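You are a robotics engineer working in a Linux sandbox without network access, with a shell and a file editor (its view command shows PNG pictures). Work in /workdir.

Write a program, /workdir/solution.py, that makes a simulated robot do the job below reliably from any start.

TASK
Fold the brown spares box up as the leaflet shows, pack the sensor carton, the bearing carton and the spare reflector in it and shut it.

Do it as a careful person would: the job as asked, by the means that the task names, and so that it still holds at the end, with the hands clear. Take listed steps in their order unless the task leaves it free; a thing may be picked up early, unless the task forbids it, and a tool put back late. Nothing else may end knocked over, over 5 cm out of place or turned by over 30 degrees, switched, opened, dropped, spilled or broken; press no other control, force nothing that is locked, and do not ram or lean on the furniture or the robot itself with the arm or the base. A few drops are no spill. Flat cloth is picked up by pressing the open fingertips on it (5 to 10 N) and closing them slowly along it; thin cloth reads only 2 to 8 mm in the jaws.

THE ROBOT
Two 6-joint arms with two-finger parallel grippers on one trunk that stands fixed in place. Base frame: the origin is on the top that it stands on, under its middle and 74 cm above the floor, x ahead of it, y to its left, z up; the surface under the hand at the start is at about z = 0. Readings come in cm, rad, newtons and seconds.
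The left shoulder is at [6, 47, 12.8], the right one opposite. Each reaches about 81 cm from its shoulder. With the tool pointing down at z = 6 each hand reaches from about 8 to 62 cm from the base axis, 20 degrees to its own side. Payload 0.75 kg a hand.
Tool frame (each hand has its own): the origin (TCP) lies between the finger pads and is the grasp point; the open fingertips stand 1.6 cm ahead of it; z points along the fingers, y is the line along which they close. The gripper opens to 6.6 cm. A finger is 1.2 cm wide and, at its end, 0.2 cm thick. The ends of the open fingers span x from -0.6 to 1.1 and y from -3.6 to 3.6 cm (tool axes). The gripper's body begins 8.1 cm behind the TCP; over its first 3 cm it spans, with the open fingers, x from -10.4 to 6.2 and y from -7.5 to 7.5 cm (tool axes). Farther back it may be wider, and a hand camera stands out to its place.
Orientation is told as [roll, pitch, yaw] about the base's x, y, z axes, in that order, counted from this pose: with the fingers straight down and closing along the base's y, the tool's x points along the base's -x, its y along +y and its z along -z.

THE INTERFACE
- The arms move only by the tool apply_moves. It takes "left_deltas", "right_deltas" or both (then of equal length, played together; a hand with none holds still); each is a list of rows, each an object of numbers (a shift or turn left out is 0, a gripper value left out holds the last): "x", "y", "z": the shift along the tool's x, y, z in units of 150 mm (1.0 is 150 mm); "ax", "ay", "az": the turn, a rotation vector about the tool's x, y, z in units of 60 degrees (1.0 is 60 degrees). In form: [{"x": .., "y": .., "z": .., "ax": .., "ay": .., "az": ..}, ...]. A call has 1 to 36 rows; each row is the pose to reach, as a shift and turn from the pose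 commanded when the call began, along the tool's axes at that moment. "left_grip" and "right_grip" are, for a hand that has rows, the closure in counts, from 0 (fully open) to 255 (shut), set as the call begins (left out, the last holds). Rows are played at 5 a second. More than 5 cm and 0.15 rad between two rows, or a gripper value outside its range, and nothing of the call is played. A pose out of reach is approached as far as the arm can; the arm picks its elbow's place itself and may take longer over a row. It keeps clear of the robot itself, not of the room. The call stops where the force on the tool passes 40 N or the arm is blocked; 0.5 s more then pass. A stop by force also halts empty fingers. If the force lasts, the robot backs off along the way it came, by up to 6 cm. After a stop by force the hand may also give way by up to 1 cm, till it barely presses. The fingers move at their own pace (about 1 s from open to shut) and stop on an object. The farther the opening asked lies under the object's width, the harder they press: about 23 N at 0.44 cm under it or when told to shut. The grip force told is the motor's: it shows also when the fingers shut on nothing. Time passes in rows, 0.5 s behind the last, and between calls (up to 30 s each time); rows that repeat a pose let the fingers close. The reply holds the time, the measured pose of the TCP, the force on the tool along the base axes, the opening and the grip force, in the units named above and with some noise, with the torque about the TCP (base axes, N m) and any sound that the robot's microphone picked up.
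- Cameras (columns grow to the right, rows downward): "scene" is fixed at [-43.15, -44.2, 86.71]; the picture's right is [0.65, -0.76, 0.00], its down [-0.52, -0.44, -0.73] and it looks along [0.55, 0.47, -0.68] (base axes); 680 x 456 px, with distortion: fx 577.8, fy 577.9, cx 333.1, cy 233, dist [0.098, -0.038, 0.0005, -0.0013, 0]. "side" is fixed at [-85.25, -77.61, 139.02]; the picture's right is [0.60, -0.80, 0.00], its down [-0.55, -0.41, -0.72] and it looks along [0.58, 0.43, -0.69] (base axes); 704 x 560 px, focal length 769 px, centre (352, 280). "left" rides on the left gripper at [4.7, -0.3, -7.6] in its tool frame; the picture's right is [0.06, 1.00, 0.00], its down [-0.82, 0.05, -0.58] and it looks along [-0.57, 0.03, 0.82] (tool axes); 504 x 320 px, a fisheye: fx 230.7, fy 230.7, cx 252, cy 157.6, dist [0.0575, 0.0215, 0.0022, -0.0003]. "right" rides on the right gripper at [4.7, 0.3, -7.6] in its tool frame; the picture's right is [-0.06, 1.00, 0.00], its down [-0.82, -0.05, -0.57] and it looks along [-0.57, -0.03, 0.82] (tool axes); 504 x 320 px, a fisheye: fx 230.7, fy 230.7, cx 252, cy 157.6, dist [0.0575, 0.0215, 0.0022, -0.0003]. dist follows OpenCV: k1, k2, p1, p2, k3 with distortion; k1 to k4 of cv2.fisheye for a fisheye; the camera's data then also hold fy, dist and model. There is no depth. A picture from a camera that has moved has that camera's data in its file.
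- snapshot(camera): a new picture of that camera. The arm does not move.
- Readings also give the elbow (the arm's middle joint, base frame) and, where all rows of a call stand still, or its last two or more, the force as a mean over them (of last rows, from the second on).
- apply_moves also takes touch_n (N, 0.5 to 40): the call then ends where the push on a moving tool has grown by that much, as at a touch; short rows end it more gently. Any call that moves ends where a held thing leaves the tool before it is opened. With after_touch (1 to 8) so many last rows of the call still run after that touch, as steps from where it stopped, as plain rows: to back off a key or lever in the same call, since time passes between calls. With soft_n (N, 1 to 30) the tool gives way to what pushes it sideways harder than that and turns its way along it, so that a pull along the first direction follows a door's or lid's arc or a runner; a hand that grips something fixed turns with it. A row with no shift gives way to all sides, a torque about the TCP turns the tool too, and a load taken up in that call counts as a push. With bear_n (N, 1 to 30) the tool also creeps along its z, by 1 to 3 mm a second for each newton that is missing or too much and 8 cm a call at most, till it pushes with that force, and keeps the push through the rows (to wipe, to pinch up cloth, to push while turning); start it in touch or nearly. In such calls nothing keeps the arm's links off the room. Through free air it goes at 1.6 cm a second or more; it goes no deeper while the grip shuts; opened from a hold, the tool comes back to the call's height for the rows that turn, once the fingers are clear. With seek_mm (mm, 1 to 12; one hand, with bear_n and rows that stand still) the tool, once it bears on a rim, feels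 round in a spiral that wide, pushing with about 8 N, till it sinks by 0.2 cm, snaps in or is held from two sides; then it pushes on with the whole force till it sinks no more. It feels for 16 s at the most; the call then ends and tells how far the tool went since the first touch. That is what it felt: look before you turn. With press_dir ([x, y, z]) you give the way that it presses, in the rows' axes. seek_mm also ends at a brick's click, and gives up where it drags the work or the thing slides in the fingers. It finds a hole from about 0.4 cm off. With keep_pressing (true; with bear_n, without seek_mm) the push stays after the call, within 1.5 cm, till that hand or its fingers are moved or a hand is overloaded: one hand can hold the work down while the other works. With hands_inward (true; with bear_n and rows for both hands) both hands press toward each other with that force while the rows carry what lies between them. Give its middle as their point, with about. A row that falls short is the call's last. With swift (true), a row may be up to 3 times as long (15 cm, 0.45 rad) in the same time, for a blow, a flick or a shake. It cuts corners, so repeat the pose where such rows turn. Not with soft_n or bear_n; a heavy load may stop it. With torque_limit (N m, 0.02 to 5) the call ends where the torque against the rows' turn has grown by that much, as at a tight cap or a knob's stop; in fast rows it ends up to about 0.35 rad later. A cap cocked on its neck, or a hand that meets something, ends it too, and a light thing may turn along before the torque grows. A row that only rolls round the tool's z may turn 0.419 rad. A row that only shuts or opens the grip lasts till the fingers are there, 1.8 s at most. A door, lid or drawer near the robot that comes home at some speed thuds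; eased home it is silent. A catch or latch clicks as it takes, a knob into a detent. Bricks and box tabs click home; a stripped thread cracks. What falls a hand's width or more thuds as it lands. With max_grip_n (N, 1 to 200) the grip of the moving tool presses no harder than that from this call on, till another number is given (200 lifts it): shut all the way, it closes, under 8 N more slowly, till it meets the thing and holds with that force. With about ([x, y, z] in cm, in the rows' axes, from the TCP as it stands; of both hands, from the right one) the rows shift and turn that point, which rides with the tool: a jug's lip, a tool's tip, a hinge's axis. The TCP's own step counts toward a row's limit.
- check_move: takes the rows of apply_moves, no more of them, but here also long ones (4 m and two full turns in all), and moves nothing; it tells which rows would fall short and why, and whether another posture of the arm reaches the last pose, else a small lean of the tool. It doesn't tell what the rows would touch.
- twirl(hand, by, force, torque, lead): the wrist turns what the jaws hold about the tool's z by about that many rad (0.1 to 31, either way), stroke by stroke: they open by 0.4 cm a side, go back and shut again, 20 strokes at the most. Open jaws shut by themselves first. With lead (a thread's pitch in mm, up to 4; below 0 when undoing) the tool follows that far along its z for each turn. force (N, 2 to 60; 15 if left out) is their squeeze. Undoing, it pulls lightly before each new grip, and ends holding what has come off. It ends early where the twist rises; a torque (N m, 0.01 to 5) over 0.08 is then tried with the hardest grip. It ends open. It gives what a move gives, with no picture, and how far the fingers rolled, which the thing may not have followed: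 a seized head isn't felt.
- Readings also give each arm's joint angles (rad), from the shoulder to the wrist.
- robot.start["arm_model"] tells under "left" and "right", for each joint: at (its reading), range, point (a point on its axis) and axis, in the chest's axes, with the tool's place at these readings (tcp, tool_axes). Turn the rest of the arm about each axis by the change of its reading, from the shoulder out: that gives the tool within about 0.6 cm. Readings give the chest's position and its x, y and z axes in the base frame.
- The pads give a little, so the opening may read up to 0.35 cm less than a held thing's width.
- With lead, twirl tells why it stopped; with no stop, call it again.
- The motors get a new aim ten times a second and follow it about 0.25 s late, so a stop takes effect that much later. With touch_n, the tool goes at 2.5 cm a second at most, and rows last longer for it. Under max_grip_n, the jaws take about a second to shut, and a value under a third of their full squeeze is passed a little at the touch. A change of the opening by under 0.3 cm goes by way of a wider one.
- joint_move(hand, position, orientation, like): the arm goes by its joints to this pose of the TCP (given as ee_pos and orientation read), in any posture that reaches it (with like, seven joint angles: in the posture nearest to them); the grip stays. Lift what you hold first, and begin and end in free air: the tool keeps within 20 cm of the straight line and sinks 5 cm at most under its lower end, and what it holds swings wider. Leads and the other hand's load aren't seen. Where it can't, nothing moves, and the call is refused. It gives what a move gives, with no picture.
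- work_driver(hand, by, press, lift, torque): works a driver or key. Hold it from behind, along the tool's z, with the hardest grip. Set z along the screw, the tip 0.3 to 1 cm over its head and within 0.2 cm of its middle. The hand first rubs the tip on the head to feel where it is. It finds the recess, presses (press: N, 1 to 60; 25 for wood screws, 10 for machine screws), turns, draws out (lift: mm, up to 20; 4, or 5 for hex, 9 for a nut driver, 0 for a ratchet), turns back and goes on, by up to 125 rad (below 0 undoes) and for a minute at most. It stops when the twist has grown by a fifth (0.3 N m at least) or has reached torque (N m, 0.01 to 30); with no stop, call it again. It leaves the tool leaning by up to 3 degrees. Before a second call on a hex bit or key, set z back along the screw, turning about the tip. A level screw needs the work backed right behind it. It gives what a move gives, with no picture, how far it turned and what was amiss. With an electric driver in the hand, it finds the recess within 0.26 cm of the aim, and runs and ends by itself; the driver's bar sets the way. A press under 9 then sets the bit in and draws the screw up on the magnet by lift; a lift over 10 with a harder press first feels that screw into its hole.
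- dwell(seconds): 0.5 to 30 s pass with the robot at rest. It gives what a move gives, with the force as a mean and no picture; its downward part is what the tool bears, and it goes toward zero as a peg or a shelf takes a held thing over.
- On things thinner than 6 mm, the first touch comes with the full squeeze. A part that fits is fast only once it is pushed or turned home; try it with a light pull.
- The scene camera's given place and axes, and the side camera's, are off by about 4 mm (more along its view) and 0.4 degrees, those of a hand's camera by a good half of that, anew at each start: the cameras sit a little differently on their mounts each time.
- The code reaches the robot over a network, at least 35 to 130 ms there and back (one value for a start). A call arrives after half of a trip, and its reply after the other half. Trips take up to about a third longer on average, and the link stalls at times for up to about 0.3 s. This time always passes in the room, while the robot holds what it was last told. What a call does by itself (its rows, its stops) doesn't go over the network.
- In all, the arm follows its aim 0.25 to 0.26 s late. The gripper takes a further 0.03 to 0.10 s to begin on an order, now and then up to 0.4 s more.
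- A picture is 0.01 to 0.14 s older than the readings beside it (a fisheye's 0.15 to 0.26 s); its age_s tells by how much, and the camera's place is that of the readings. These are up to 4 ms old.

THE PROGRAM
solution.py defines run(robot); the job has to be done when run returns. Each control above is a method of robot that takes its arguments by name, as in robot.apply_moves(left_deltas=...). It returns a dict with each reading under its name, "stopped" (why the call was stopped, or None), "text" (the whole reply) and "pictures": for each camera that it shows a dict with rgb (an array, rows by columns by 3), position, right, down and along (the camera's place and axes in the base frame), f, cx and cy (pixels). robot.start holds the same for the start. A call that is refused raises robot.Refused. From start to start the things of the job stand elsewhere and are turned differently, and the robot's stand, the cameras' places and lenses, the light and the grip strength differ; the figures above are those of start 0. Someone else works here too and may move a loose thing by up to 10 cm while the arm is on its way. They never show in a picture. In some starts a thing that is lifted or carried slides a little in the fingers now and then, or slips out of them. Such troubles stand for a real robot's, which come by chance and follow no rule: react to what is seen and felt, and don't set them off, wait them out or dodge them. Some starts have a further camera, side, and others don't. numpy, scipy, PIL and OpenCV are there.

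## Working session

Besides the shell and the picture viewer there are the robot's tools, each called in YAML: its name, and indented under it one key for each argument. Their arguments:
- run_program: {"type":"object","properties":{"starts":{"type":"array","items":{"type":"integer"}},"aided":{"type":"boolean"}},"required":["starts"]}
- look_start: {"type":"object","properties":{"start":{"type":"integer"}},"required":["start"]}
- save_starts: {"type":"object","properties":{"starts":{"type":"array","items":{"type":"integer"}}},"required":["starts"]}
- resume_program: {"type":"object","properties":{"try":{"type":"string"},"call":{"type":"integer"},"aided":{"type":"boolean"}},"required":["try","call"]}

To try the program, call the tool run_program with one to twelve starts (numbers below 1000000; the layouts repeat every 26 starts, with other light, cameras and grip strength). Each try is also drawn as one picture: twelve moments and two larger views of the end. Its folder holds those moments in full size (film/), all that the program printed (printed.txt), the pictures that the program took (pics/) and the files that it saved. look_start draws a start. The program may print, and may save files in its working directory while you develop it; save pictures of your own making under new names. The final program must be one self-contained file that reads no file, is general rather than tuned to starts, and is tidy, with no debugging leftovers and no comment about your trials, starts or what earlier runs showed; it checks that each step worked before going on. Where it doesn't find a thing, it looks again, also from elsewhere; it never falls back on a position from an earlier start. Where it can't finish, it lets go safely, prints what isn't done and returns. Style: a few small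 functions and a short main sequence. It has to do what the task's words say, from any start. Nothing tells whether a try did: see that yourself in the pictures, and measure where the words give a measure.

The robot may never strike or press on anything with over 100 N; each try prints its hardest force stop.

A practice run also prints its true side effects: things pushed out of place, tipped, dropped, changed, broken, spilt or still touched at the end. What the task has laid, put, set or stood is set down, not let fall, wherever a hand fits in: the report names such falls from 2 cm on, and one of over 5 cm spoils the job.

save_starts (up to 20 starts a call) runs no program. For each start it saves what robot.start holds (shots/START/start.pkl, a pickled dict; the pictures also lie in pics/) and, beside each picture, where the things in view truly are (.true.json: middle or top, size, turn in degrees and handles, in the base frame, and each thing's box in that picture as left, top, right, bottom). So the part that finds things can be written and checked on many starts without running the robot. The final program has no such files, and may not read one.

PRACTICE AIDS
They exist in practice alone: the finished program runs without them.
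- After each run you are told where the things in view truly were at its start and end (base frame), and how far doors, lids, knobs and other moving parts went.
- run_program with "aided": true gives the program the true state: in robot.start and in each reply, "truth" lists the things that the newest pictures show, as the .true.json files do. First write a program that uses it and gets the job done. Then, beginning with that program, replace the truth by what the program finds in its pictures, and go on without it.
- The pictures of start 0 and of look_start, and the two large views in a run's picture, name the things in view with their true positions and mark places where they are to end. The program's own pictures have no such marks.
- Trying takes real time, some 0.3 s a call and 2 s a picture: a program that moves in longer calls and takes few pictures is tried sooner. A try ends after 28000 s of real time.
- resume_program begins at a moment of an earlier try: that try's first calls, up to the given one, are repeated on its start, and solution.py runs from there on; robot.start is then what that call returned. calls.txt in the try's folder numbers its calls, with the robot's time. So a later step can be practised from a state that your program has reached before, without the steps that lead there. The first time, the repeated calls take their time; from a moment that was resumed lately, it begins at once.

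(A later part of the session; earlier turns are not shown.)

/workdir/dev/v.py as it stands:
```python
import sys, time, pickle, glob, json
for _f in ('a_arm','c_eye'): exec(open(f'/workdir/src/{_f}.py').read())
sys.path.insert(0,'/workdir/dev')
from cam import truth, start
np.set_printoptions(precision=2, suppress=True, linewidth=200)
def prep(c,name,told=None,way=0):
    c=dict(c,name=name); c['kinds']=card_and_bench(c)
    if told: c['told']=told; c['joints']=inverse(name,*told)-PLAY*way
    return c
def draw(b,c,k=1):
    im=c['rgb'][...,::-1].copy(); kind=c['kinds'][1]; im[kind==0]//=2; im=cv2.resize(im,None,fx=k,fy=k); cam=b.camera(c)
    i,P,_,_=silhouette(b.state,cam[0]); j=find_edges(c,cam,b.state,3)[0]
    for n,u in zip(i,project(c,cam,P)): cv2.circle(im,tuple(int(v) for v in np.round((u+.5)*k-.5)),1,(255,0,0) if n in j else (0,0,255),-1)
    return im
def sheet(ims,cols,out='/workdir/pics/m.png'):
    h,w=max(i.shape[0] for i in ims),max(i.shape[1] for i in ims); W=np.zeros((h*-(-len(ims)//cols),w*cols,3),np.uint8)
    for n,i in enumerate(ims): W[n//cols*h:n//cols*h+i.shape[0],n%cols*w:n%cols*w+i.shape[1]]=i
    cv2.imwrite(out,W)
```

run_program:
  starts: [32,53,54,55,71,68]
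  aided: true

```text
start 32: the program ran to its end; ended at 165 s after 93 calls; force stops 0; side effects: none; picture: runs/083_start32/film.png
truly, at the start (base frame, cm): brown spares box middle [11.3, -23.0, 0.2], turned -144.0 degrees; sensor carton middle [18.3, 10.1, 1.5], turned 109.0 degrees; brown spares box inside top [11.4, -23.2, 0.3], turned -144.0 degrees; bearing carton middle [26.0, 12.3, 1.4], turned 109.0 degrees; spare reflector middle [33.7, 14.5, 1.3], turned 102.0 degrees; spares tray middle [26.0, 12.3, 0.7], turned 106.0 degrees; leaflet middle [50.0, -22.8, 13.3], turned -80.0 degrees; brown spares box left lid wing middle [31.8, -33.9, 0.2], turned to 0.0 degrees (shut 90.0, open 0.0); brown spares box left back ear middle [26.4, -24.9, 0.2], turned to 0.0 degrees (shut 90.0, open 0.0); brown spares box left front ear middle [13.8, -7.8, 0.2], turned to -0.0 degrees (shut 90.0, open 0.0); brown spares box left side middle [20.2, -16.5, 0.2], turned to 0.0 degrees (shut 90.0, open 0.0); brown spares box lid middle [23.5, -39.6, 0.2], turned to 0.0 degrees (shut 90.0, open 0.0); brown spares box back wall middle [17.5, -31.6, 0.2], turned to -0.0 degrees (shut 90.0, open 0.0); brown spares box lid flap middle [29.2, -47.4, 0.2], turned to 0.0 degrees (shut 90.0, open 0.0); orange wiper middle [35.2, 35.7, 1.9], its own corners [[25.3, 33.6, 2.6], [26.5, 41.3, 0.1], [45.1, 45.6, 0.1], [32.3, 31.2, 1.0]], 28% lying open; brown spares box right lid wing middle [15.6, -45.9, 0.2], turned to 0.0 degrees (shut 90.0, open 0.0)
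truly, at the end (base frame, cm): brown spares box middle [11.3, -23.0, 0.2], turned -144.0 degrees; sensor carton middle [18.3, 10.1, 1.5], turned 109.0 degrees; brown spares box inside top [11.4, -23.2, 0.3], turned -144.0 degrees; bearing carton middle [26.0, 12.3, 1.4], turned 109.0 degrees; spare reflector middle [33.7, 14.5, 1.3], turned 102.0 degrees; orange wiper middle [35.2, 35.7, 1.9], its own corners [[25.3, 33.6, 2.6], [26.5, 41.3, 0.1], [45.1, 45.6, 0.1], [32.3, 31.2, 1.0]], 28% lying open; brown spares box lid middle [23.5, -39.6, 0.2], turned to 0.0 degrees (shut 90.0, open 0.0); brown spares box lid flap middle [29.2, -47.4, 0.2], turned to 0.0 degrees (shut 90.0, open 0.0); brown spares box left lid wing middle [31.8, -33.9, 0.2], turned to 0.0 degrees (shut 90.0, open 0.0); brown spares box right lid wing middle [15.6, -45.9, 0.2], turned to 0.0 degrees (shut 90.0, open 0.0); brown spares box back wall middle [17.5, -31.6, 0.2], turned to -0.0 degrees (shut 90.0, open 0.0); brown spares box left back ear middle [26.4, -24.9, 0.2], turned to 0.0 degrees (shut 90.0, open 0.0); brown spares box right back ear middle [8.6, -38.1, 0.2], turned to 0.0 degrees (shut 90.0, open 0.0); blue t-shirt middle [57.2, 37.6, 4.6], its own corners (two of the hem, then the upper outer ends) [[47.3, 41.9, 0.2], [50.5, 40.0, 0.1], [47.5, 33.6, 3.1], [47.5, 35.1, 0.4]], the middle of its top edge [63.0, 35.4, 7.9], 13% lying open; leaflet middle [50.0, -22.8, 13.3], turned -80.0 degrees; brown spares box left side middle [20.2, -16.5, 0.2], turned to 0.0 degrees (shut 90.0, open 0.0)
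truly, parts that move: brown spares box left lid wing turns from 90 (shut) to 0 (open) degrees: 0 at the start, 0 to 0 on the way, 0 at the end; brown spares box left back ear turns from 90 (shut) to 0 (open) degrees: 0 at the start, 0 to 0 on the way, 0 at the end; brown spares box left front ear turns from 90 (shut) to 0 (open) degrees: -0 at the start, -0 to -0 on the way, -0 at the end; brown spares box left side turns from 90 (shut) to 0 (open) degrees: 0 at the start, 0 to 0 on the way, 0 at the end; brown spares box lid turns from 90 (shut) to 0 (open) degrees: 0 at the start, 0 to 0 on the way, 0 at the end; brown spares box back wall turns from 90 (shut) to 0 (open) degrees: -0 at the start, -0 to -0 on the way, -0 at the end; brown spares box lid flap turns from 90 (shut) to 0 (open) degrees: 0 at the start, 0 to 0 on the way, 0 at the end; brown spares box right lid wing turns from 90 (shut) to 0 (open) degrees: 0 at the start, 0 to 0 on the way, 0 at the end

start 53: the program ran to its end; ended at 351 s after 175 calls; force stops 1, the hardest at 42 N; side effects: none; picture: runs/083_start53/film.png
truly, at the start (base frame, cm): brown spares box middle [10.5, -16.2, 0.2], turned 169.0 degrees; sensor carton middle [5.9, 30.7, 1.5], turned 2.0 degrees; brown spares box inside top [10.4, -16.3, 0.3], turned 169.0 degrees; bearing carton middle [5.8, 22.7, 1.4], turned 2.0 degrees; spare reflector middle [5.7, 14.7, 1.3], turned -5.0 degrees; orange wiper middle [30.2, 40.7, 1.9], its own corners [[20.3, 38.6, 2.6], [21.5, 46.3, 0.1], [40.1, 50.6, 0.1], [27.3, 36.2, 1.0]], 28% lying open; brown spares box left lid wing middle [16.4, -38.6, 0.2], turned to 0.0 degrees (shut 90.0, open 0.0); blue t-shirt middle [52.2, 42.6, 4.6], its own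 corners (two of the hem, then the upper outer ends) [[42.3, 46.9, 0.2], [45.5, 45.0, 0.1], [42.5, 38.6, 3.1], [42.5, 40.1, 0.4]], the middle of its top edge [58.0, 40.4, 7.9], 13% lying open; brown spares box left back ear middle [19.4, -28.6, 0.2], turned to 0.0 degrees (shut 90.0, open 0.0); brown spares box left side middle [21.3, -18.2, 0.2], turned to 0.0 degrees (shut 90.0, open 0.0); brown spares box lid middle [6.6, -36.4, 0.2], turned to 0.0 degrees (shut 90.0, open 0.0); leaflet middle [43.3, -7.2, 13.3], turned -98.0 degrees; brown spares box back wall middle [8.5, -26.6, 0.2], turned to -0.0 degrees (shut 90.0, open 0.0)
truly, at the end (base frame, cm): brown spares box middle [21.0, -16.7, 0.2], turned 179.0 degrees; sensor carton middle [5.9, 30.7, 1.5], turned 2.0 degrees; brown spares box inside top [21.0, -16.9, 0.3], turned 179.0 degrees; bearing carton middle [5.8, 22.7, 1.4], turned 2.0 degrees; spare reflector middle [5.7, 14.7, 1.3], turned -5.0 degrees; brown spares box right side middle [11.7, -16.6, 2.5], turned to 76.4 degrees (shut 90.0, open 0.0); brown spares box left side middle [30.2, -16.8, 2.5], turned to 76.1 degrees (shut 90.0, open 0.0); brown spares box right back ear middle [11.6, -27.1, 2.5], turned to 0.0 degrees (shut 90.0, open 0.0); brown spares box back wall middle [20.8, -27.3, 0.2], turned to -0.2 degrees (shut 90.0, open 0.0); brown spares box left back ear middle [30.0, -27.3, 2.5], turned to 0.0 degrees (shut 90.0, open 0.0); brown spares box front wall middle [21.1, -6.1, 0.2], turned to 0.3 degrees (shut 90.0, open 0.0); brown spares box right front ear middle [11.9, -5.8, 2.5], turned to 0.1 degrees (shut 90.0, open 0.0); brown spares box left front ear middle [30.3, -6.1, 2.5], turned to -0.2 degrees (shut 90.0, open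 0.0); orange wiper middle [30.2, 40.7, 1.9], its own corners [[20.3, 38.6, 2.6], [21.5, 46.3, 0.1], [40.1, 50.6, 0.1], [27.3, 36.2, 1.0]], 28% lying open; brown spares box wall top middle [21.1, -3.4, 0.2], turned to -0.1 degrees (shut 90.0, open 0.0); brown spares box lid middle [20.7, -37.3, 0.2], turned to 0.2 degrees (shut 90.0, open 0.0)
truly, parts that move: brown spares box left lid wing turns from 90 (shut) to 0 (open) degrees: 0 at the start, 0 to 0 on the way, 0 at the end; brown spares box left back ear turns from 90 (shut) to 0 (open) degrees: 0 at the start, 0 to 0.1 on the way, 0 at the end; brown spares box left side turns from 90 (shut) to 0 (open) degrees: 0 at the start, 0 to 131.7 on the way, 76.1 at the end; brown spares box lid turns from 90 (shut) to 0 (open) degrees: 0 at the start, 0 to 0.2 on the way, 0.2 at the end; brown spares box back wall turns from 90 (shut) to 0 (open) degrees: -0 at the start, -0.7 to 0.4 on the way, -0.2 at the end; brown spares box right lid wing turns from 90 (shut) to 0 (open) degrees: 0 at the start, 0 to 0.6 on the way, 0.6 at the end; brown spares box left front ear turns from 90 (shut) to 0 (open) degrees: -0 at the start, -0.2 to -0 on the way, -0.2 at the end; brown spares box front wall turns from 90 (shut) to 0 (open) degrees: -0 at the start, -0.1 to 0.4 on the way, 0.3 at the end

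start 54: the program ran to its end; ended at 324 s after 156 calls; force stops 0; side effects: none; picture: runs/083_start54/film.png
truly, at the start (base frame, cm): brown spares box middle [19.4, -12.6, 0.2], turned -166.0 degrees; sensor carton middle [8.8, 20.6, 1.5], turned 100.0 degrees; brown spares box inside top [19.5, -12.8, 0.3], turned -166.0 degrees; bearing carton middle [16.7, 21.6, 1.4], turned 100.0 degrees; spare reflector middle [24.7, 22.6, 1.3], turned 93.0 degrees; leaflet middle [47.3, -12.3, 13.3], turned -83.0 degrees; brown spares box left side middle [30.2, -9.9, 0.2], turned to 0.0 degrees (shut 90.0, open 0.0); brown spares box left front ear middle [27.5, 0.5, 0.2], turned to -0.0 degrees (shut 90.0, open 0.0); brown spares box left back ear middle [32.7, -20.2, 0.2], turned to 0.0 degrees (shut 90.0, open 0.0); orange wiper middle [35.2, 45.7, 1.9], its own corners [[25.3, 43.6, 2.6], [26.5, 51.3, 0.1], [45.1, 55.6, 0.1], [32.3, 41.2, 1.0]], 28% lying open; brown spares box front wall middle [16.9, -2.4, 0.2], turned to -0.0 degrees (shut 90.0, open 0.0); brown spares box wall top middle [16.2, 0.3, 0.2], turned to -0.0 degrees (shut 90.0, open 0.0); brown spares box back wall middle [22.0, -22.9, 0.2], turned to -0.0 degrees (shut 90.0, open 0.0); brown spares box inner wall middle [15.5, 2.9, 0.2], turned to 0.0 degrees (shut 90.0, open 0.0); blue t-shirt middle [57.2, 47.6, 4.6], its own corners (two of the hem, then the upper outer ends) [[47.3, 51.9, 0.2], [50.5, 50.0, 0.1], [47.5, 43.6, 3.1], [47.5, 45.1, 0.4]], the middle of its top edge [63.0, 45.4, 7.9], 13% lying open; brown spares box left lid wing middle [34.3, -30.5, 0.2], turned to 0.0 degrees (shut 90.0, open 0.0)
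truly, at the end (base frame, cm): brown spares box middle [20.5, -16.7, 0.2], turned 180.0 degrees; sensor carton middle [8.8, 20.6, 1.5], turned 100.0 degrees; brown spares box inside top [20.5, -16.8, 0.3], turned 180.0 degrees; bearing carton middle [16.7, 21.6, 1.4], turned 100.0 degrees; spare reflector middle [24.7, 22.6, 1.3], turned 93.0 degrees; brown spares box right side middle [11.3, -16.6, 2.5], turned to 76.1 degrees (shut 90.0, open 0.0); brown spares box left side middle [29.7, -16.7, 2.5], turned to 76.3 degrees (shut 90.0, open 0.0); brown spares box right back ear middle [11.2, -27.1, 2.5], turned to 0.2 degrees (shut 90.0, open 0.0); brown spares box back wall middle [20.5, -27.3, 0.2], turned to -0.1 degrees (shut 90.0, open 0.0); brown spares box left back ear middle [29.7, -27.3, 2.5], turned to 0.1 degrees (shut 90.0, open 0.0); brown spares box front wall middle [20.6, -6.1, 0.2], turned to 0.3 degrees (shut 90.0, open 0.0); brown spares box right front ear middle [11.4, -5.9, 2.5], turned to 0.1 degrees (shut 90.0, open 0.0); orange wiper middle [35.2, 45.7, 1.9], its own corners [[25.3, 43.6, 2.6], [26.5, 51.3, 0.1], [45.1, 55.6, 0.1], [32.3, 41.2, 1.0]], 28% lying open; brown spares box left front ear middle [29.8, -6.0, 2.5], turned to -0.1 degrees (shut 90.0, open 0.0); brown spares box wall top middle [20.6, -3.4, 0.2], turned to -0.1 degrees (shut 90.0, open 0.0); brown spares box lid middle [20.4, -37.3, 0.2], turned to 0.1 degrees (shut 90.0, open 0.0)
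truly, parts that move: brown spares box left side turns from 90 (shut) to 0 (open) degrees: 0 at the start, 0 to 131.9 on the way, 76.3 at the end; brown spares box left front ear turns from 90 (shut) to 0 (open) degrees: -0 at the start, -0.1 to -0 on the way, -0.1 at the end; brown spares box left back ear turns from 90 (shut) to 0 (open) degrees: 0 at the start, 0 to 0.3 on the way, 0.1 at the end; brown spares box front wall turns from 90 (shut) to 0 (open) degrees: -0 at the start, -0 to 0.6 on the way, 0.3 at the end; brown spares box wall top turns from 90 (shut) to 0 (open) degrees: -0 at the start, -0.1 to -0 on the way, -0.1 at the end; brown spares box back wall turns from 90 (shut) to 0 (open) degrees: -0 at the start, -0.6 to 0.2 on the way, -0.1 at the end; brown spares box inner wall turns from 90 (shut) to 0 (open) degrees: 0 at the start, 0 to 0.2 on the way, 0.1 at the end; brown spares box left lid wing turns from 90 (shut) to 0 (open) degrees: 0 at the start, 0 to 0 on the way, 0 at the end

start 55: the program ran to its end; ended at 392 s after 191 calls; force stops 0; side effects: none; picture: runs/083_start55/film.png
truly, at the start (base frame, cm): brown spares box middle [12.8, -22.0, 0.2], turned 171.0 degrees; sensor carton middle [13.1, 16.1, 1.5], turned 176.0 degrees; brown spares box inside top [12.8, -22.1, 0.3], turned 171.0 degrees; bearing carton middle [14.1, 24.0, 1.4], turned 176.0 degrees; spare reflector middle [15.1, 31.9, 1.3], turned 169.0 degrees; brown spares box left front ear middle [25.4, -13.0, 0.2], turned to -0.0 degrees (shut 90.0, open 0.0); brown spares box inner wall middle [15.2, -6.1, 0.2], turned to 0.0 degrees (shut 90.0, open 0.0); brown spares box wall top middle [14.8, -8.8, 0.2], turned to -0.0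 degrees (shut 90.0, open 0.0); brown spares box front wall middle [14.4, -11.5, 0.2], turned to -0.0 degrees (shut 90.0, open 0.0); leaflet middle [48.3, -19.1, 13.3], turned -86.0 degrees; orange wiper middle [35.2, 35.7, 1.9], its own corners [[25.3, 33.6, 2.6], [26.5, 41.3, 0.1], [45.1, 45.6, 0.1], [32.3, 31.3, 1.0]], 28% lying open; brown spares box left side middle [23.8, -23.6, 0.2], turned to 0.0 degrees (shut 90.0, open 0.0); brown spares box right front ear middle [3.5, -9.7, 0.2], turned to -0.0 degrees (shut 90.0, open 0.0); spares tray middle [14.1, 24.0, 0.7], turned 173.0 degrees; blue t-shirt middle [57.1, 37.6, 4.6], its own corners (two of the hem, then the upper outer ends) [[47.3, 41.9, 0.2], [50.5, 40.1, 0.1], [47.4, 33.6, 3.1], [47.5, 35.1, 0.4]], the middle of its top edge [63.0, 35.5, 7.9], 13% lying open; brown spares box right side middle [1.9, -20.3, 0.2], turned to 0.0 degrees (shut 90.0, open 0.0)
truly, at the end (base frame, cm): brown spares box middle [21.9, -17.6, 0.2], turned 180.0 degrees; sensor carton middle [13.1, 16.1, 1.5], turned 176.0 degrees; brown spares box inside top [21.9, -17.8, 0.3], turned 180.0 degrees; bearing carton middle [14.1, 24.0, 1.4], turned 176.0 degrees; spare reflector middle [15.1, 31.9, 1.3], turned 169.0 degrees; brown spares box right side middle [12.8, -17.6, 2.5], turned to 77.8 degrees (shut 90.0, open 0.0); brown spares box left side middle [31.1, -17.6, 2.5], turned to 77.6 degrees (shut 90.0, open 0.0); brown spares box right back ear middle [12.7, -28.1, 2.5], turned to -0.0 degrees (shut 90.0, open 0.0); brown spares box back wall middle [21.9, -28.2, 0.2], turned to -0.1 degrees (shut 90.0, open 0.0); brown spares box left back ear middle [31.1, -28.2, 2.5], turned to -0.0 degrees (shut 90.0, open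 0.0); brown spares box right front ear middle [12.8, -6.9, 2.5], turned to 0.1 degrees (shut 90.0, open 0.0); brown spares box front wall middle [21.9, -7.0, 0.2], turned to 0.4 degrees (shut 90.0, open 0.0); brown spares box left front ear middle [31.1, -6.9, 2.5], turned to -0.2 degrees (shut 90.0, open 0.0); brown spares box wall top middle [21.9, -4.3, 0.2], turned to -0.1 degrees (shut 90.0, open 0.0); orange wiper middle [35.2, 35.7, 1.9], its own corners [[25.3, 33.6, 2.6], [26.5, 41.3, 0.1], [45.1, 45.6, 0.1], [32.3, 31.3, 1.0]], 28% lying open; brown spares box lid middle [21.9, -38.2, 0.2], turned to 0.0 degrees (shut 90.0, open 0.0)
truly, parts that move: brown spares box left front ear turns from 90 (shut) to 0 (open) degrees: -0 at the start, -0.2 to -0 on the way, -0.2 at the end; brown spares box inner wall turns from 90 (shut) to 0 (open) degrees: 0 at the start, 0 to 0.1 on the way, 0 at the end; brown spares box wall top turns from 90 (shut) to 0 (open) degrees: -0 at the start, -0.1 to -0 on the way, -0.1 at the end; brown spares box front wall turns from 90 (shut) to 0 (open) degrees: -0 at the start, -0 to 0.8 on the way, 0.4 at the end; brown spares box left side turns from 90 (shut) to 0 (open) degrees: 0 at the start, 0 to 133.1 on the way, 77.6 at the end; brown spares box right front ear turns from 90 (shut) to 0 (open) degrees: -0 at the start, -0 to 0.8 on the way, 0.1 at the end; brown spares box right side turns from 90 (shut) to 0 (open) degrees: 0 at the start, 0 to 132.3 on the way, 77.8 at the end; brown spares box left lid wing turns from 90 (shut) to 0 (open) degrees: 0 at the start, 0 to 0.1 on the way, 0.1 at the end

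start 71: the program ran to its end; ended at 357 s after 172 calls; force stops 0; side effects: none; picture: runs/083_start71/film.png
truly, at the start (base frame, cm): brown spares box middle [17.9, -19.7, 0.2], turned 142.0 degrees; sensor carton middle [14.5, 24.5, 1.5], turned 8.0 degrees; brown spares box inside top [17.8, -19.8, 0.3], turned 142.0 degrees; bearing carton middle [15.2, 16.5, 1.4], turned 8.0 degrees; spare reflector middle [15.9, 8.5, 1.3], turned 1.0 degrees; leaflet middle [48.2, -20.0, 13.3], turned -88.0 degrees; brown spares box left front ear middle [33.3, -18.1, 0.2], turned to -0.0 degrees (shut 90.0, open 0.0); brown spares box front wall middle [24.5, -11.4, 0.2], turned to -0.0 degrees (shut 90.0, open 0.0); brown spares box wall top middle [26.1, -9.2, 0.2], turned to -0.0 degrees (shut 90.0, open 0.0); brown spares box inner wall middle [27.8, -7.1, 0.2], turned to 0.0 degrees (shut 90.0, open 0.0); brown spares box left side middle [26.7, -26.5, 0.2], turned to 0.0 degrees (shut 90.0, open 0.0); brown spares box right front ear middle [15.8, -4.4, 0.2], turned to -0.0 degrees (shut 90.0, open 0.0); spares tray middle [15.2, 16.5, 0.7], turned 5.0 degrees; brown spares box left back ear middle [20.2, -34.8, 0.2], turned to 0.0 degrees (shut 90.0, open 0.0); brown spares box right side middle [9.2, -12.9, 0.2], turned to 0.0 degrees (shut 90.0, open 0.0); brown spares box back wall middle [11.4, -28.0, 0.2], turned to -0.0 degrees (shut 90.0, open 0.0)
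truly, at the end (base frame, cm): brown spares box middle [20.3, -17.1, 0.2], turned -178.0 degrees; sensor carton middle [14.5, 24.5, 1.5], turned 8.0 degrees; brown spares box inside top [20.3, -17.3, 0.3], turned -178.0 degrees; bearing carton middle [15.2, 16.5, 1.4], turned 8.0 degrees; spare reflector middle [15.9, 8.5, 1.3], turned 1.0 degrees; brown spares box right side middle [11.1, -17.4, 2.5], turned to 75.9 degrees (shut 90.0, open 0.0); brown spares box left side middle [29.5, -16.9, 2.5], turned to 75.5 degrees (shut 90.0, open 0.0); brown spares box right back ear middle [11.4, -27.9, 2.5], turned to 0.2 degrees (shut 90.0, open 0.0); brown spares box back wall middle [20.6, -27.7, 0.2], turned to -0.0 degrees (shut 90.0, open 0.0); brown spares box left back ear middle [29.8, -27.4, 2.5], turned to 0.1 degrees (shut 90.0, open 0.0); brown spares box front wall middle [20.0, -6.6, 0.2], turned to 0.3 degrees (shut 90.0, open 0.0); brown spares box right front ear middle [10.8, -6.7, 2.5], turned to 0.1 degrees (shut 90.0, open 0.0); brown spares box left front ear middle [29.2, -6.2, 2.5], turned to 0.0 degrees (shut 90.0, open 0.0); brown spares box wall top middle [19.9, -3.8, 0.2], turned to -0.0 degrees (shut 90.0, open 0.0); orange wiper middle [35.2, 35.7, 1.9], its own corners [[25.3, 33.6, 2.6], [26.5, 41.3, 0.1], [45.1, 45.6, 0.1], [32.3, 31.3, 1.0]], 28% lying open; brown spares box lid middle [20.9, -37.8, 0.2], turned to 0.0 degrees (shut 90.0, open 0.0)
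truly, parts that move: brown spares box left front ear turns from 90 (shut) to 0 (open) degrees: -0 at the start, -0 to 0.2 on the way, 0 at the end; brown spares box front wall turns from 90 (shut) to 0 (open) degrees: -0 at the start, -0 to 0.4 on the way, 0.3 at the end; brown spares box wall top turns from 90 (shut) to 0 (open) degrees: -0 at the start, -0.1 to -0 on the way, -0 at the end; brown spares box inner wall turns from 90 (shut) to 0 (open) degrees: 0 at the start, 0 to 0.1 on the way, 0.1 at the end; brown spares box left side turns from 90 (shut) to 0 (open) degrees: 0 at the start, 0 to 130.6 on the way, 75.5 at the end; brown spares box right front ear turns from 90 (shut) to 0 (open) degrees: -0 at the start, -0.1 to 0.2 on the way, 0.1 at the end; brown spares box left back ear turns from 90 (shut) to 0 (open) degrees: 0 at the start, 0 to 0.4 on the way, 0.1 at the end; brown spares box right side turns from 90 (shut) to 0 (open) degrees: 0 at the start, 0 to 129.3 on the way, 75.9 at the end

start 68: the program ran to its end; ended at 418 s after 213 calls; force stops 2, the hardest at 44 N; side effects: none; picture: runs/083_start68/film.png
truly, at the start (base frame, cm): brown spares box middle [15.7, 1.9, 0.2], turned 179.0 degrees; sensor carton middle [25.9, 30.8, 1.5], turned 78.0 degrees; brown spares box inside top [15.7, 1.7, 0.3], turned 179.0 degrees; bearing carton middle [33.6, 28.8, 1.4], turned 78.0 degrees; spare reflector middle [41.4, 26.8, 1.3], turned 71.0 degrees; spares tray middle [33.6, 28.8, 0.7], turned 75.0 degrees; orange wiper middle [35.2, 50.7, 1.9], its own corners [[25.3, 48.6, 2.6], [26.5, 56.3, 0.1], [45.1, 60.6, 0.1], [32.3, 46.2, 1.0]], 28% lying open; brown spares box inner wall middle [16.0, 17.9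, 0.2], turned to 0.0 degrees (shut 90.0, open 0.0); brown spares box left front ear middle [27.0, 12.4, 0.2], turned to -0.0 degrees (shut 90.0, open 0.0); brown spares box wall top middle [16.0, 15.2, 0.2], turned to -0.0 degrees (shut 90.0, open 0.0); brown spares box lid flap middle [15.1, -28.3, 0.2], turned to 0.0 degrees (shut 90.0, open 0.0); brown spares box left lid wing middle [25.3, -19.2, 0.2], turned to 0.0 degrees (shut 90.0, open 0.0); blue t-shirt middle [57.2, 52.6, 4.6], its own corners (two of the hem, then the upper outer ends) [[47.3, 56.9, 0.2], [50.5, 55.0, 0.1], [47.5, 48.6, 3.1], [47.5, 50.1, 0.4]], the middle of its top edge [63.0, 50.4, 7.9], 13% lying open; brown spares box front wall middle [15.9, 12.5, 0.2], turned to -0.0 degrees (shut 90.0, open 0.0); leaflet middle [48.7, -7.1, 13.3], turned -79.0 degrees; brown spares box lid middle [15.3, -18.7, 0.2], turned to 0.0 degrees (shut 90.0, open 0.0)
truly, at the end (base frame, cm): brown spares box middle [20.7, -16.8, 0.2], turned -179.0 degrees; sensor carton middle [25.9, 30.8, 1.5], turned 78.0 degrees; brown spares box inside top [20.7, -17.0, 0.3], turned -179.0 degrees; bearing carton middle [33.6, 28.8, 1.4], turned 78.0 degrees; spare reflector middle [41.4, 26.8, 1.3], turned 71.0 degrees; brown spares box right side middle [11.5, -17.0, 2.5], turned to 76.3 degrees (shut 90.0, open 0.0); brown spares box left side middle [30.0, -16.7, 2.5], turned to 73.4 degrees (shut 90.0, open 0.0); brown spares box right back ear middle [11.7, -27.5, 2.5], turned to 0.3 degrees (shut 90.0, open 0.0); brown spares box back wall middle [20.9, -27.4, 0.2], turned to -0.1 degrees (shut 90.0, open 0.0); brown spares box left back ear middle [30.2, -27.2, 2.5], turned to 0.0 degrees (shut 90.0,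 open 0.0); brown spares box front wall middle [20.5, -6.3, 0.2], turned to 0.4 degrees (shut 90.0, open 0.0); brown spares box right front ear middle [11.3, -6.2, 2.5], turned to 0.1 degrees (shut 90.0, open 0.0); brown spares box left front ear middle [29.9, -5.9, 2.5], turned to -0.0 degrees (shut 90.0, open 0.0); orange wiper middle [35.2, 50.7, 1.9], its own corners [[25.3, 48.6, 2.6], [26.5, 56.3, 0.1], [45.1, 60.6, 0.1], [32.3, 46.2, 1.0]], 28% lying open; brown spares box wall top middle [20.5, -3.5, 0.2], turned to -0.1 degrees (shut 90.0, open 0.0); brown spares box lid middle [21.0, -37.5, 0.2], turned to 0.1 degrees (shut 90.0, open 0.0)
truly, parts that move: brown spares box inner wall turns from 90 (shut) to 0 (open) degrees: 0 at the start, 0 to 0.1 on the way, 0 at the end; brown spares box left front ear turns from 90 (shut) to 0 (open) degrees: -0 at the start, -0.1 to 0.1 on the way, -0 at the end; brown spares box wall top turns from 90 (shut) to 0 (open) degrees: -0 at the start, -0.1 to -0 on the way, -0.1 at the end; brown spares box lid flap turns from 90 (shut) to 0 (open) degrees: 0 at the start, 0 to 0 on the way, 0 at the end; brown spares box left lid wing turns from 90 (shut) to 0 (open) degrees: 0 at the start, 0 to 0.2 on the way, 0.2 at the end; brown spares box front wall turns from 90 (shut) to 0 (open) degrees: -0 at the start, -0 to 0.7 on the way, 0.4 at the end; brown spares box lid turns from 90 (shut) to 0 (open) degrees: 0 at the start, -0.2 to 0.1 on the way, 0.1 at the end; brown spares box right lid wing turns from 90 (shut) to 0 (open) degrees: 0 at the start, 0 to 0.1 on the way, 0.1 at the end
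```

```bash
cd /workdir; ./SD 083 53 54 55 71 68 | sed -E 's/V ([0-9]+) \[[^]]*\]/\1/'; ./L 083_start32 '^C' | head -5
```

```text
== 53
69 S+=0/0 | F21 5.64/10=2>5.55/10=17>5.55/10~4 | F18 5.61/10>4.47/10=49>4.47/10~24 | F20 4.05/12>3.90/13=71>3.87/13~39 | F4 2.19/4=55 !! 96 stroke:710 stopped in row 1 (right hand): th !! FAILED 96 stopped in row 1 (right hand): the fo
109 S+=43/43 | F18 0.21/19=87>0.42/22=132>0.51/21~87
125 S+=77/77
129 S-=4/1 | F25 5.70/10>5.64/10=18>5.64/10~4 | F16 5.67/10>4.62/5=52>4.47/9=51~25 | F16 4.02/11>3.78/12=74>3.78/12~40 | F21 0.21/20=86>0.60/21=129>0.51/17~87
175 S-=77/76
== 54
69 S+=2/0 | F17 5.62/10>5.54/10=16>5.54/10~2 | F18 5.30/9>4.49/10=47>4.49/10~23 | F18 4.02/13=24>3.94/12=70>3.94/11~37~35 | F23 0.27/17=81>0.35/22=132>0.47/19~87
106 S+=79/77
110 S-=1/0 | F17 5.54/10>5.46/10=16>5.46/10~3 | F15 5.50/10>4.49/9=49>4.49/10~24 | F20 4.06/12>3.90/12=71>3.90/13~39 | F18 0.20/18=86>0.66/21=129>0.59/19~88
156 S-=78/76
== 55
69 S+=0/0 | F17 5.62/11>5.55/12=16>5.55/12~3 | F19 5.58/12>3.17/0=12>3.15/0
91 S+=9/12 | F18 5.65/11>5.50/10=30>5.50/12~12 | F14 5.15/12>4.25/12=58>4.25/12~30 | F19 2.70/5=49>0.23/20=84>0.33/24=132~88
122 S+=78/78
126 S-=-2/0 | F16 5.38/12>5.33/10=16>5.30/12~3 | F27 6.30/11>3.38/0=17>3.30/0
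160 S-=13/17 | F18 5.75/12>5.58/11=34>5.55/11~17 | F13 5.47/11>4.17/12=64>4.17/11~34 | F18 2.55/2=52>0.20/24=85>0.35/24=132~87
191 S-=81/78
== 71
85 S+=1/0 | F17 5.47/12>5.40/9=16>5.39/12~2 | F18 4.82/11>4.49/10=48>4.49/11~23 | F18 4.17/14=20>4.09/15=66>4.07/14~35~33 | F20 0.22/18=84>0.49/19=131>0.56/19~87
122 S+=77/76
126 S-=6/0 | F10 5.60/11>5.52/11=16>5.52/10~2 | F12 5.49/10>4.44/11=48>4.44/11~23 | F16 4.10/12>3.91/14=70>3.91/13~38 | F18 0.22/19=86>0.83/20=127>0.67/17=129~88
172 S-=78/76
== 68
82 S+=0/0 | F18 5.68/10>5.61/10=16>5.60/10~3 | F17 5.50/11>4.44/12=48>4.44/12~23 | F18 4.09/13>3.97/12=69>3.96/12~37~35 | F23 0.26/20=81>0.60/18=129>0.76/18~87
119 S+=75/75
123 S-=0/0 | F28 5.65/11>5.58/11=17>5.58/11~3 !! 141 stroke:725 stopped in row 2 (right hand): t !! FAILED 141 stopped in row 2 (right hand): the f
154 S-=2/3 | F26 5.24/11>5.18/11=19>5.17/10~5 !! 163 stroke:725 stopped in row 2 (right hand): t !! FAILED 163 stopped in row 2 (right hand): the f
176 S-=4/5 | F29 5.53/10>5.45/10=21>5.45/12~7 | F17 5.45/12>4.43/11=53>4.43/11~27 | F14 3.94/13>3.77/14=73>3.76/14~40~38 | F21 0.20/17=86>0.75/20=128>0.60/15=130~87
213 S-=77/76
== 083_start32
C scene 142 0.97 [-0.47  0.2   0.31] [0. 0. 0. 0. 0. 0.] [0. 0. 0. 0. 0. 0.]
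C right 78 0.76 [-0.71  0.38  0.22] [ 16.   5.  12. -51.  25. -27.] [ 0.  0.  0. -1.  0. -1.]
C right 58 0.63 [-0.82  0.38  0.22] [ 14.   7.  12. -48.  28. -30.] [-0.  0.  0. -1.  0.  0.]
C left 139 0.99 [-0.24  0.37 -0.28] [  1.   3.   6.  22.   8. -48.] [ 0.  0.  0.  0.  0. -1.]
```

```bash
cd /workdir && sed -n '725p' solution.py; ./C 083_start68 130 142 | cut -c1-150; ./C 083_start53 93 96 | cut -c1-190; ./C 083_start55 80 84;  ./C 083_start55 143 153; python3 dev/show.py 083_start32 2 8:12 12:19; cat dev/show.py
```

```text
            hand.go(*[self.pose(roll, opening, 6)] * 2, gap=opening, squeeze=squeeze)
  130 view:557 r 0.0,-3.1,14.9 e0.0,-0.1,-0.1 F2,2,0 w6.59/0
V 132 ok 257 0.99 [ 20.  -17.    0.5] [-0.6  0.  -0.5]
  133 seat:687 r -11.0,0.1,1.5 e-0.0,0.1,0.1 F1,1,0 w6.59/0
  134 seat:689 r -11.1,-0.2,0.4 e-0.1,-0.2,-0.0 F-1,-2,13 w6.58/0
  135 seat:692 r -11.0,0.1,0.3 e-0.1,0.1,-0.0 F-2,1,19 w6.56/0
  136 bear:681 r -11.0,0.1,0.1 e0.0,-0.0,-0.0 F1,-2,26 w6.59/0
  137 bear:681 r -11.1,0.0,0.1 e-0.1,-0.1,-0.3 F2,3,5 w6.60/0
  138 stroke:710 r -10.9,-0.1,0.2 e-0.4,-0.2,0.1 F-7,-5,28 w5.65/11 box 20.3,-17.1,1.0
  139 stroke:715 r -10.7,-0.1,0.8 e-0.2,-0.2,0.0 F-4,-3,31 w5.58/11 S-=17
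  140 stroke:717 r -10.7,-0.0,0.8 e-0.2,-0.2,0.0 F-5,-3,31 w5.58/11
  141 stroke:725 r -10.9,-0.0,0.9 e0.1,-0.2,0.1 F0,1,0 w6.05/0 S-=3
!! 141 stroke:725 stopped in row 2 (right hand): the force on the tool passed its limit at 44 N (the readings are from after the stop); the commande
!! FAILED 141 stopped in row 2 (right hand): the force on the tool passed  ['fold_side:748', 'stroke:725', 'go:180', 'move:522']
  142 let_go:1264 r -10.8,-0.2,1.3 e-0.0,-0.1,-0.2 F-1,-1,-2 w6.04/0
  93 stroke:725 r 10.2,0.1,2.6 e0.1,0.0,0.2 F0,-1,8 w6.51/0
  94 stroke:726 r 11.3,0.0,0.1 e0.3,-0.1,0.0 F0,-3,12 w6.57/0
  95 bear:681 r 11.3,0.0,0.0 e0.3,-0.1,-0.0 F1,-1,24 w6.57/0
  96 stroke:710 r 9.8,-0.0,0.2 e1.8,-0.1,-0.0 F-1,-0,4 w2.19/4 box 16.3,-17.4,1.0 S+=55
!! 96 stroke:710 stopped in row 1 (right hand): the force on the tool passed its limit at 42 N (the readings are from after the stop); the commande
!! FAILED 96 stopped in row 1 (right hand): the force on the tool passed  ['fold_side:748', 'stroke:710', 'go:180', 'move:522']
  80 stroke:726 r 11.0,0.3,0.0 e-0.1,0.1,-0.2 F-2,-2,9 w6.47/1
  81 bear:681 r 11.0,0.3,-0.0 e-0.1,0.0,-0.2 F-2,-0,23 w6.47/1
  82 stroke:710 r 10.8,0.1,0.1 e0.4,-0.1,-0.2 F8,3,19 w5.58/12
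  83 stroke:715 r 9.5,-0.0,1.2 e-0.4,-0.2,-0.9 F2,4,13 w3.17/0 box 15.3,-17.4,-1.0 S+=12
  84 stroke:717 r 9.5,-0.0,1.2 e-0.4,-0.2,-0.9 F2,4,15 w3.15/0
  143 stroke:717 r -10.8,0.2,0.7 e-0.4,0.0,-0.1 F-5,0,22 w5.30/12
  144 stroke:725 r -11.0,0.2,0.8 e-0.2,0.0,-0.1 F-0,1,9 w6.15/0 S-=3
  145 stroke:725 r -11.1,0.2,0.9 e-0.1,0.0,-0.1 F0,2,6 w6.55/0
  146 stroke:726 r -11.4,0.1,0.1 e-0.4,-0.1,-0.1 F-2,1,9 w6.55/0
  147 step_in:700 r -11.2,0.0,0.3 e-0.2,-0.1,-0.3 F-1,1,-1 w6.60/0
  148 step_in:702 r -10.4,-0.0,0.1 e0.1,-0.2,-0.2 F-1,-5,7 w6.60/0
  149 bear:681 r -10.4,-0.0,0.1 e0.1,-0.2,-0.2 F1,-2,24 w6.58/0
  150 bear:681 r -10.4,0.0,0.1 e0.1,-0.1,-0.4 F2,4,7 w6.58/0
  151 stroke:710 r -10.4,-0.1,0.1 e-0.5,-0.2,-0.1 F-9,-4,27 w6.30/11
  152 stroke:715 r -9.3,-0.3,1.4 e0.3,-0.5,-1.0 F-1,1,8 w3.38/0 box 20.3,-17.1,1.0 S-=17
  153 stroke:717 r -9.3,-0.3,1.4 e0.3,-0.5,-1.0 F-1,0,8 w3.30/0
"""show RUN COLS CALL.. : pictures of the program with the belief (as of the next picture) drawn in"""
exec(open('/workdir/dev/v.py').read())
f=open(glob.glob(f'/workdir/runs/{sys.argv[1]}')[0]+'/looks.pkl','rb'); P=[]
try:
    while True:
        d=pickle.load(f)
        if d[0]=='pic': P.append(d)
except EOFError: pass
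ims=[]
for a in sys.argv[3:]:
    raw=a.endswith('r'); a=a.rstrip('r'); n,m=(int(x) for x in (a.split(':')*2)[:2])
    i=[k for k,d in enumerate(P) if d[1]['call']>=n][0]; c=dict(P[i][1]); c['rgb']=cv2.imdecode(c['rgb'],1); c['kinds']=card_and_bench(c)
    b=Belief(); b.state=[d for d in P if d[1]['call']>=m][0][2]; im=c['rgb'][...,::-1].copy() if raw else draw(b,c); im=cv2.resize(im,(504,int(504*im.shape[0]/im.shape[1])),interpolation=cv2.INTER_AREA); cv2.putText(im,f"{c['call']} {c['name']}",(2,14),0,.5,(0,255,255)); ims.append(im)
sheet(ims,int(sys.argv[2]))
```

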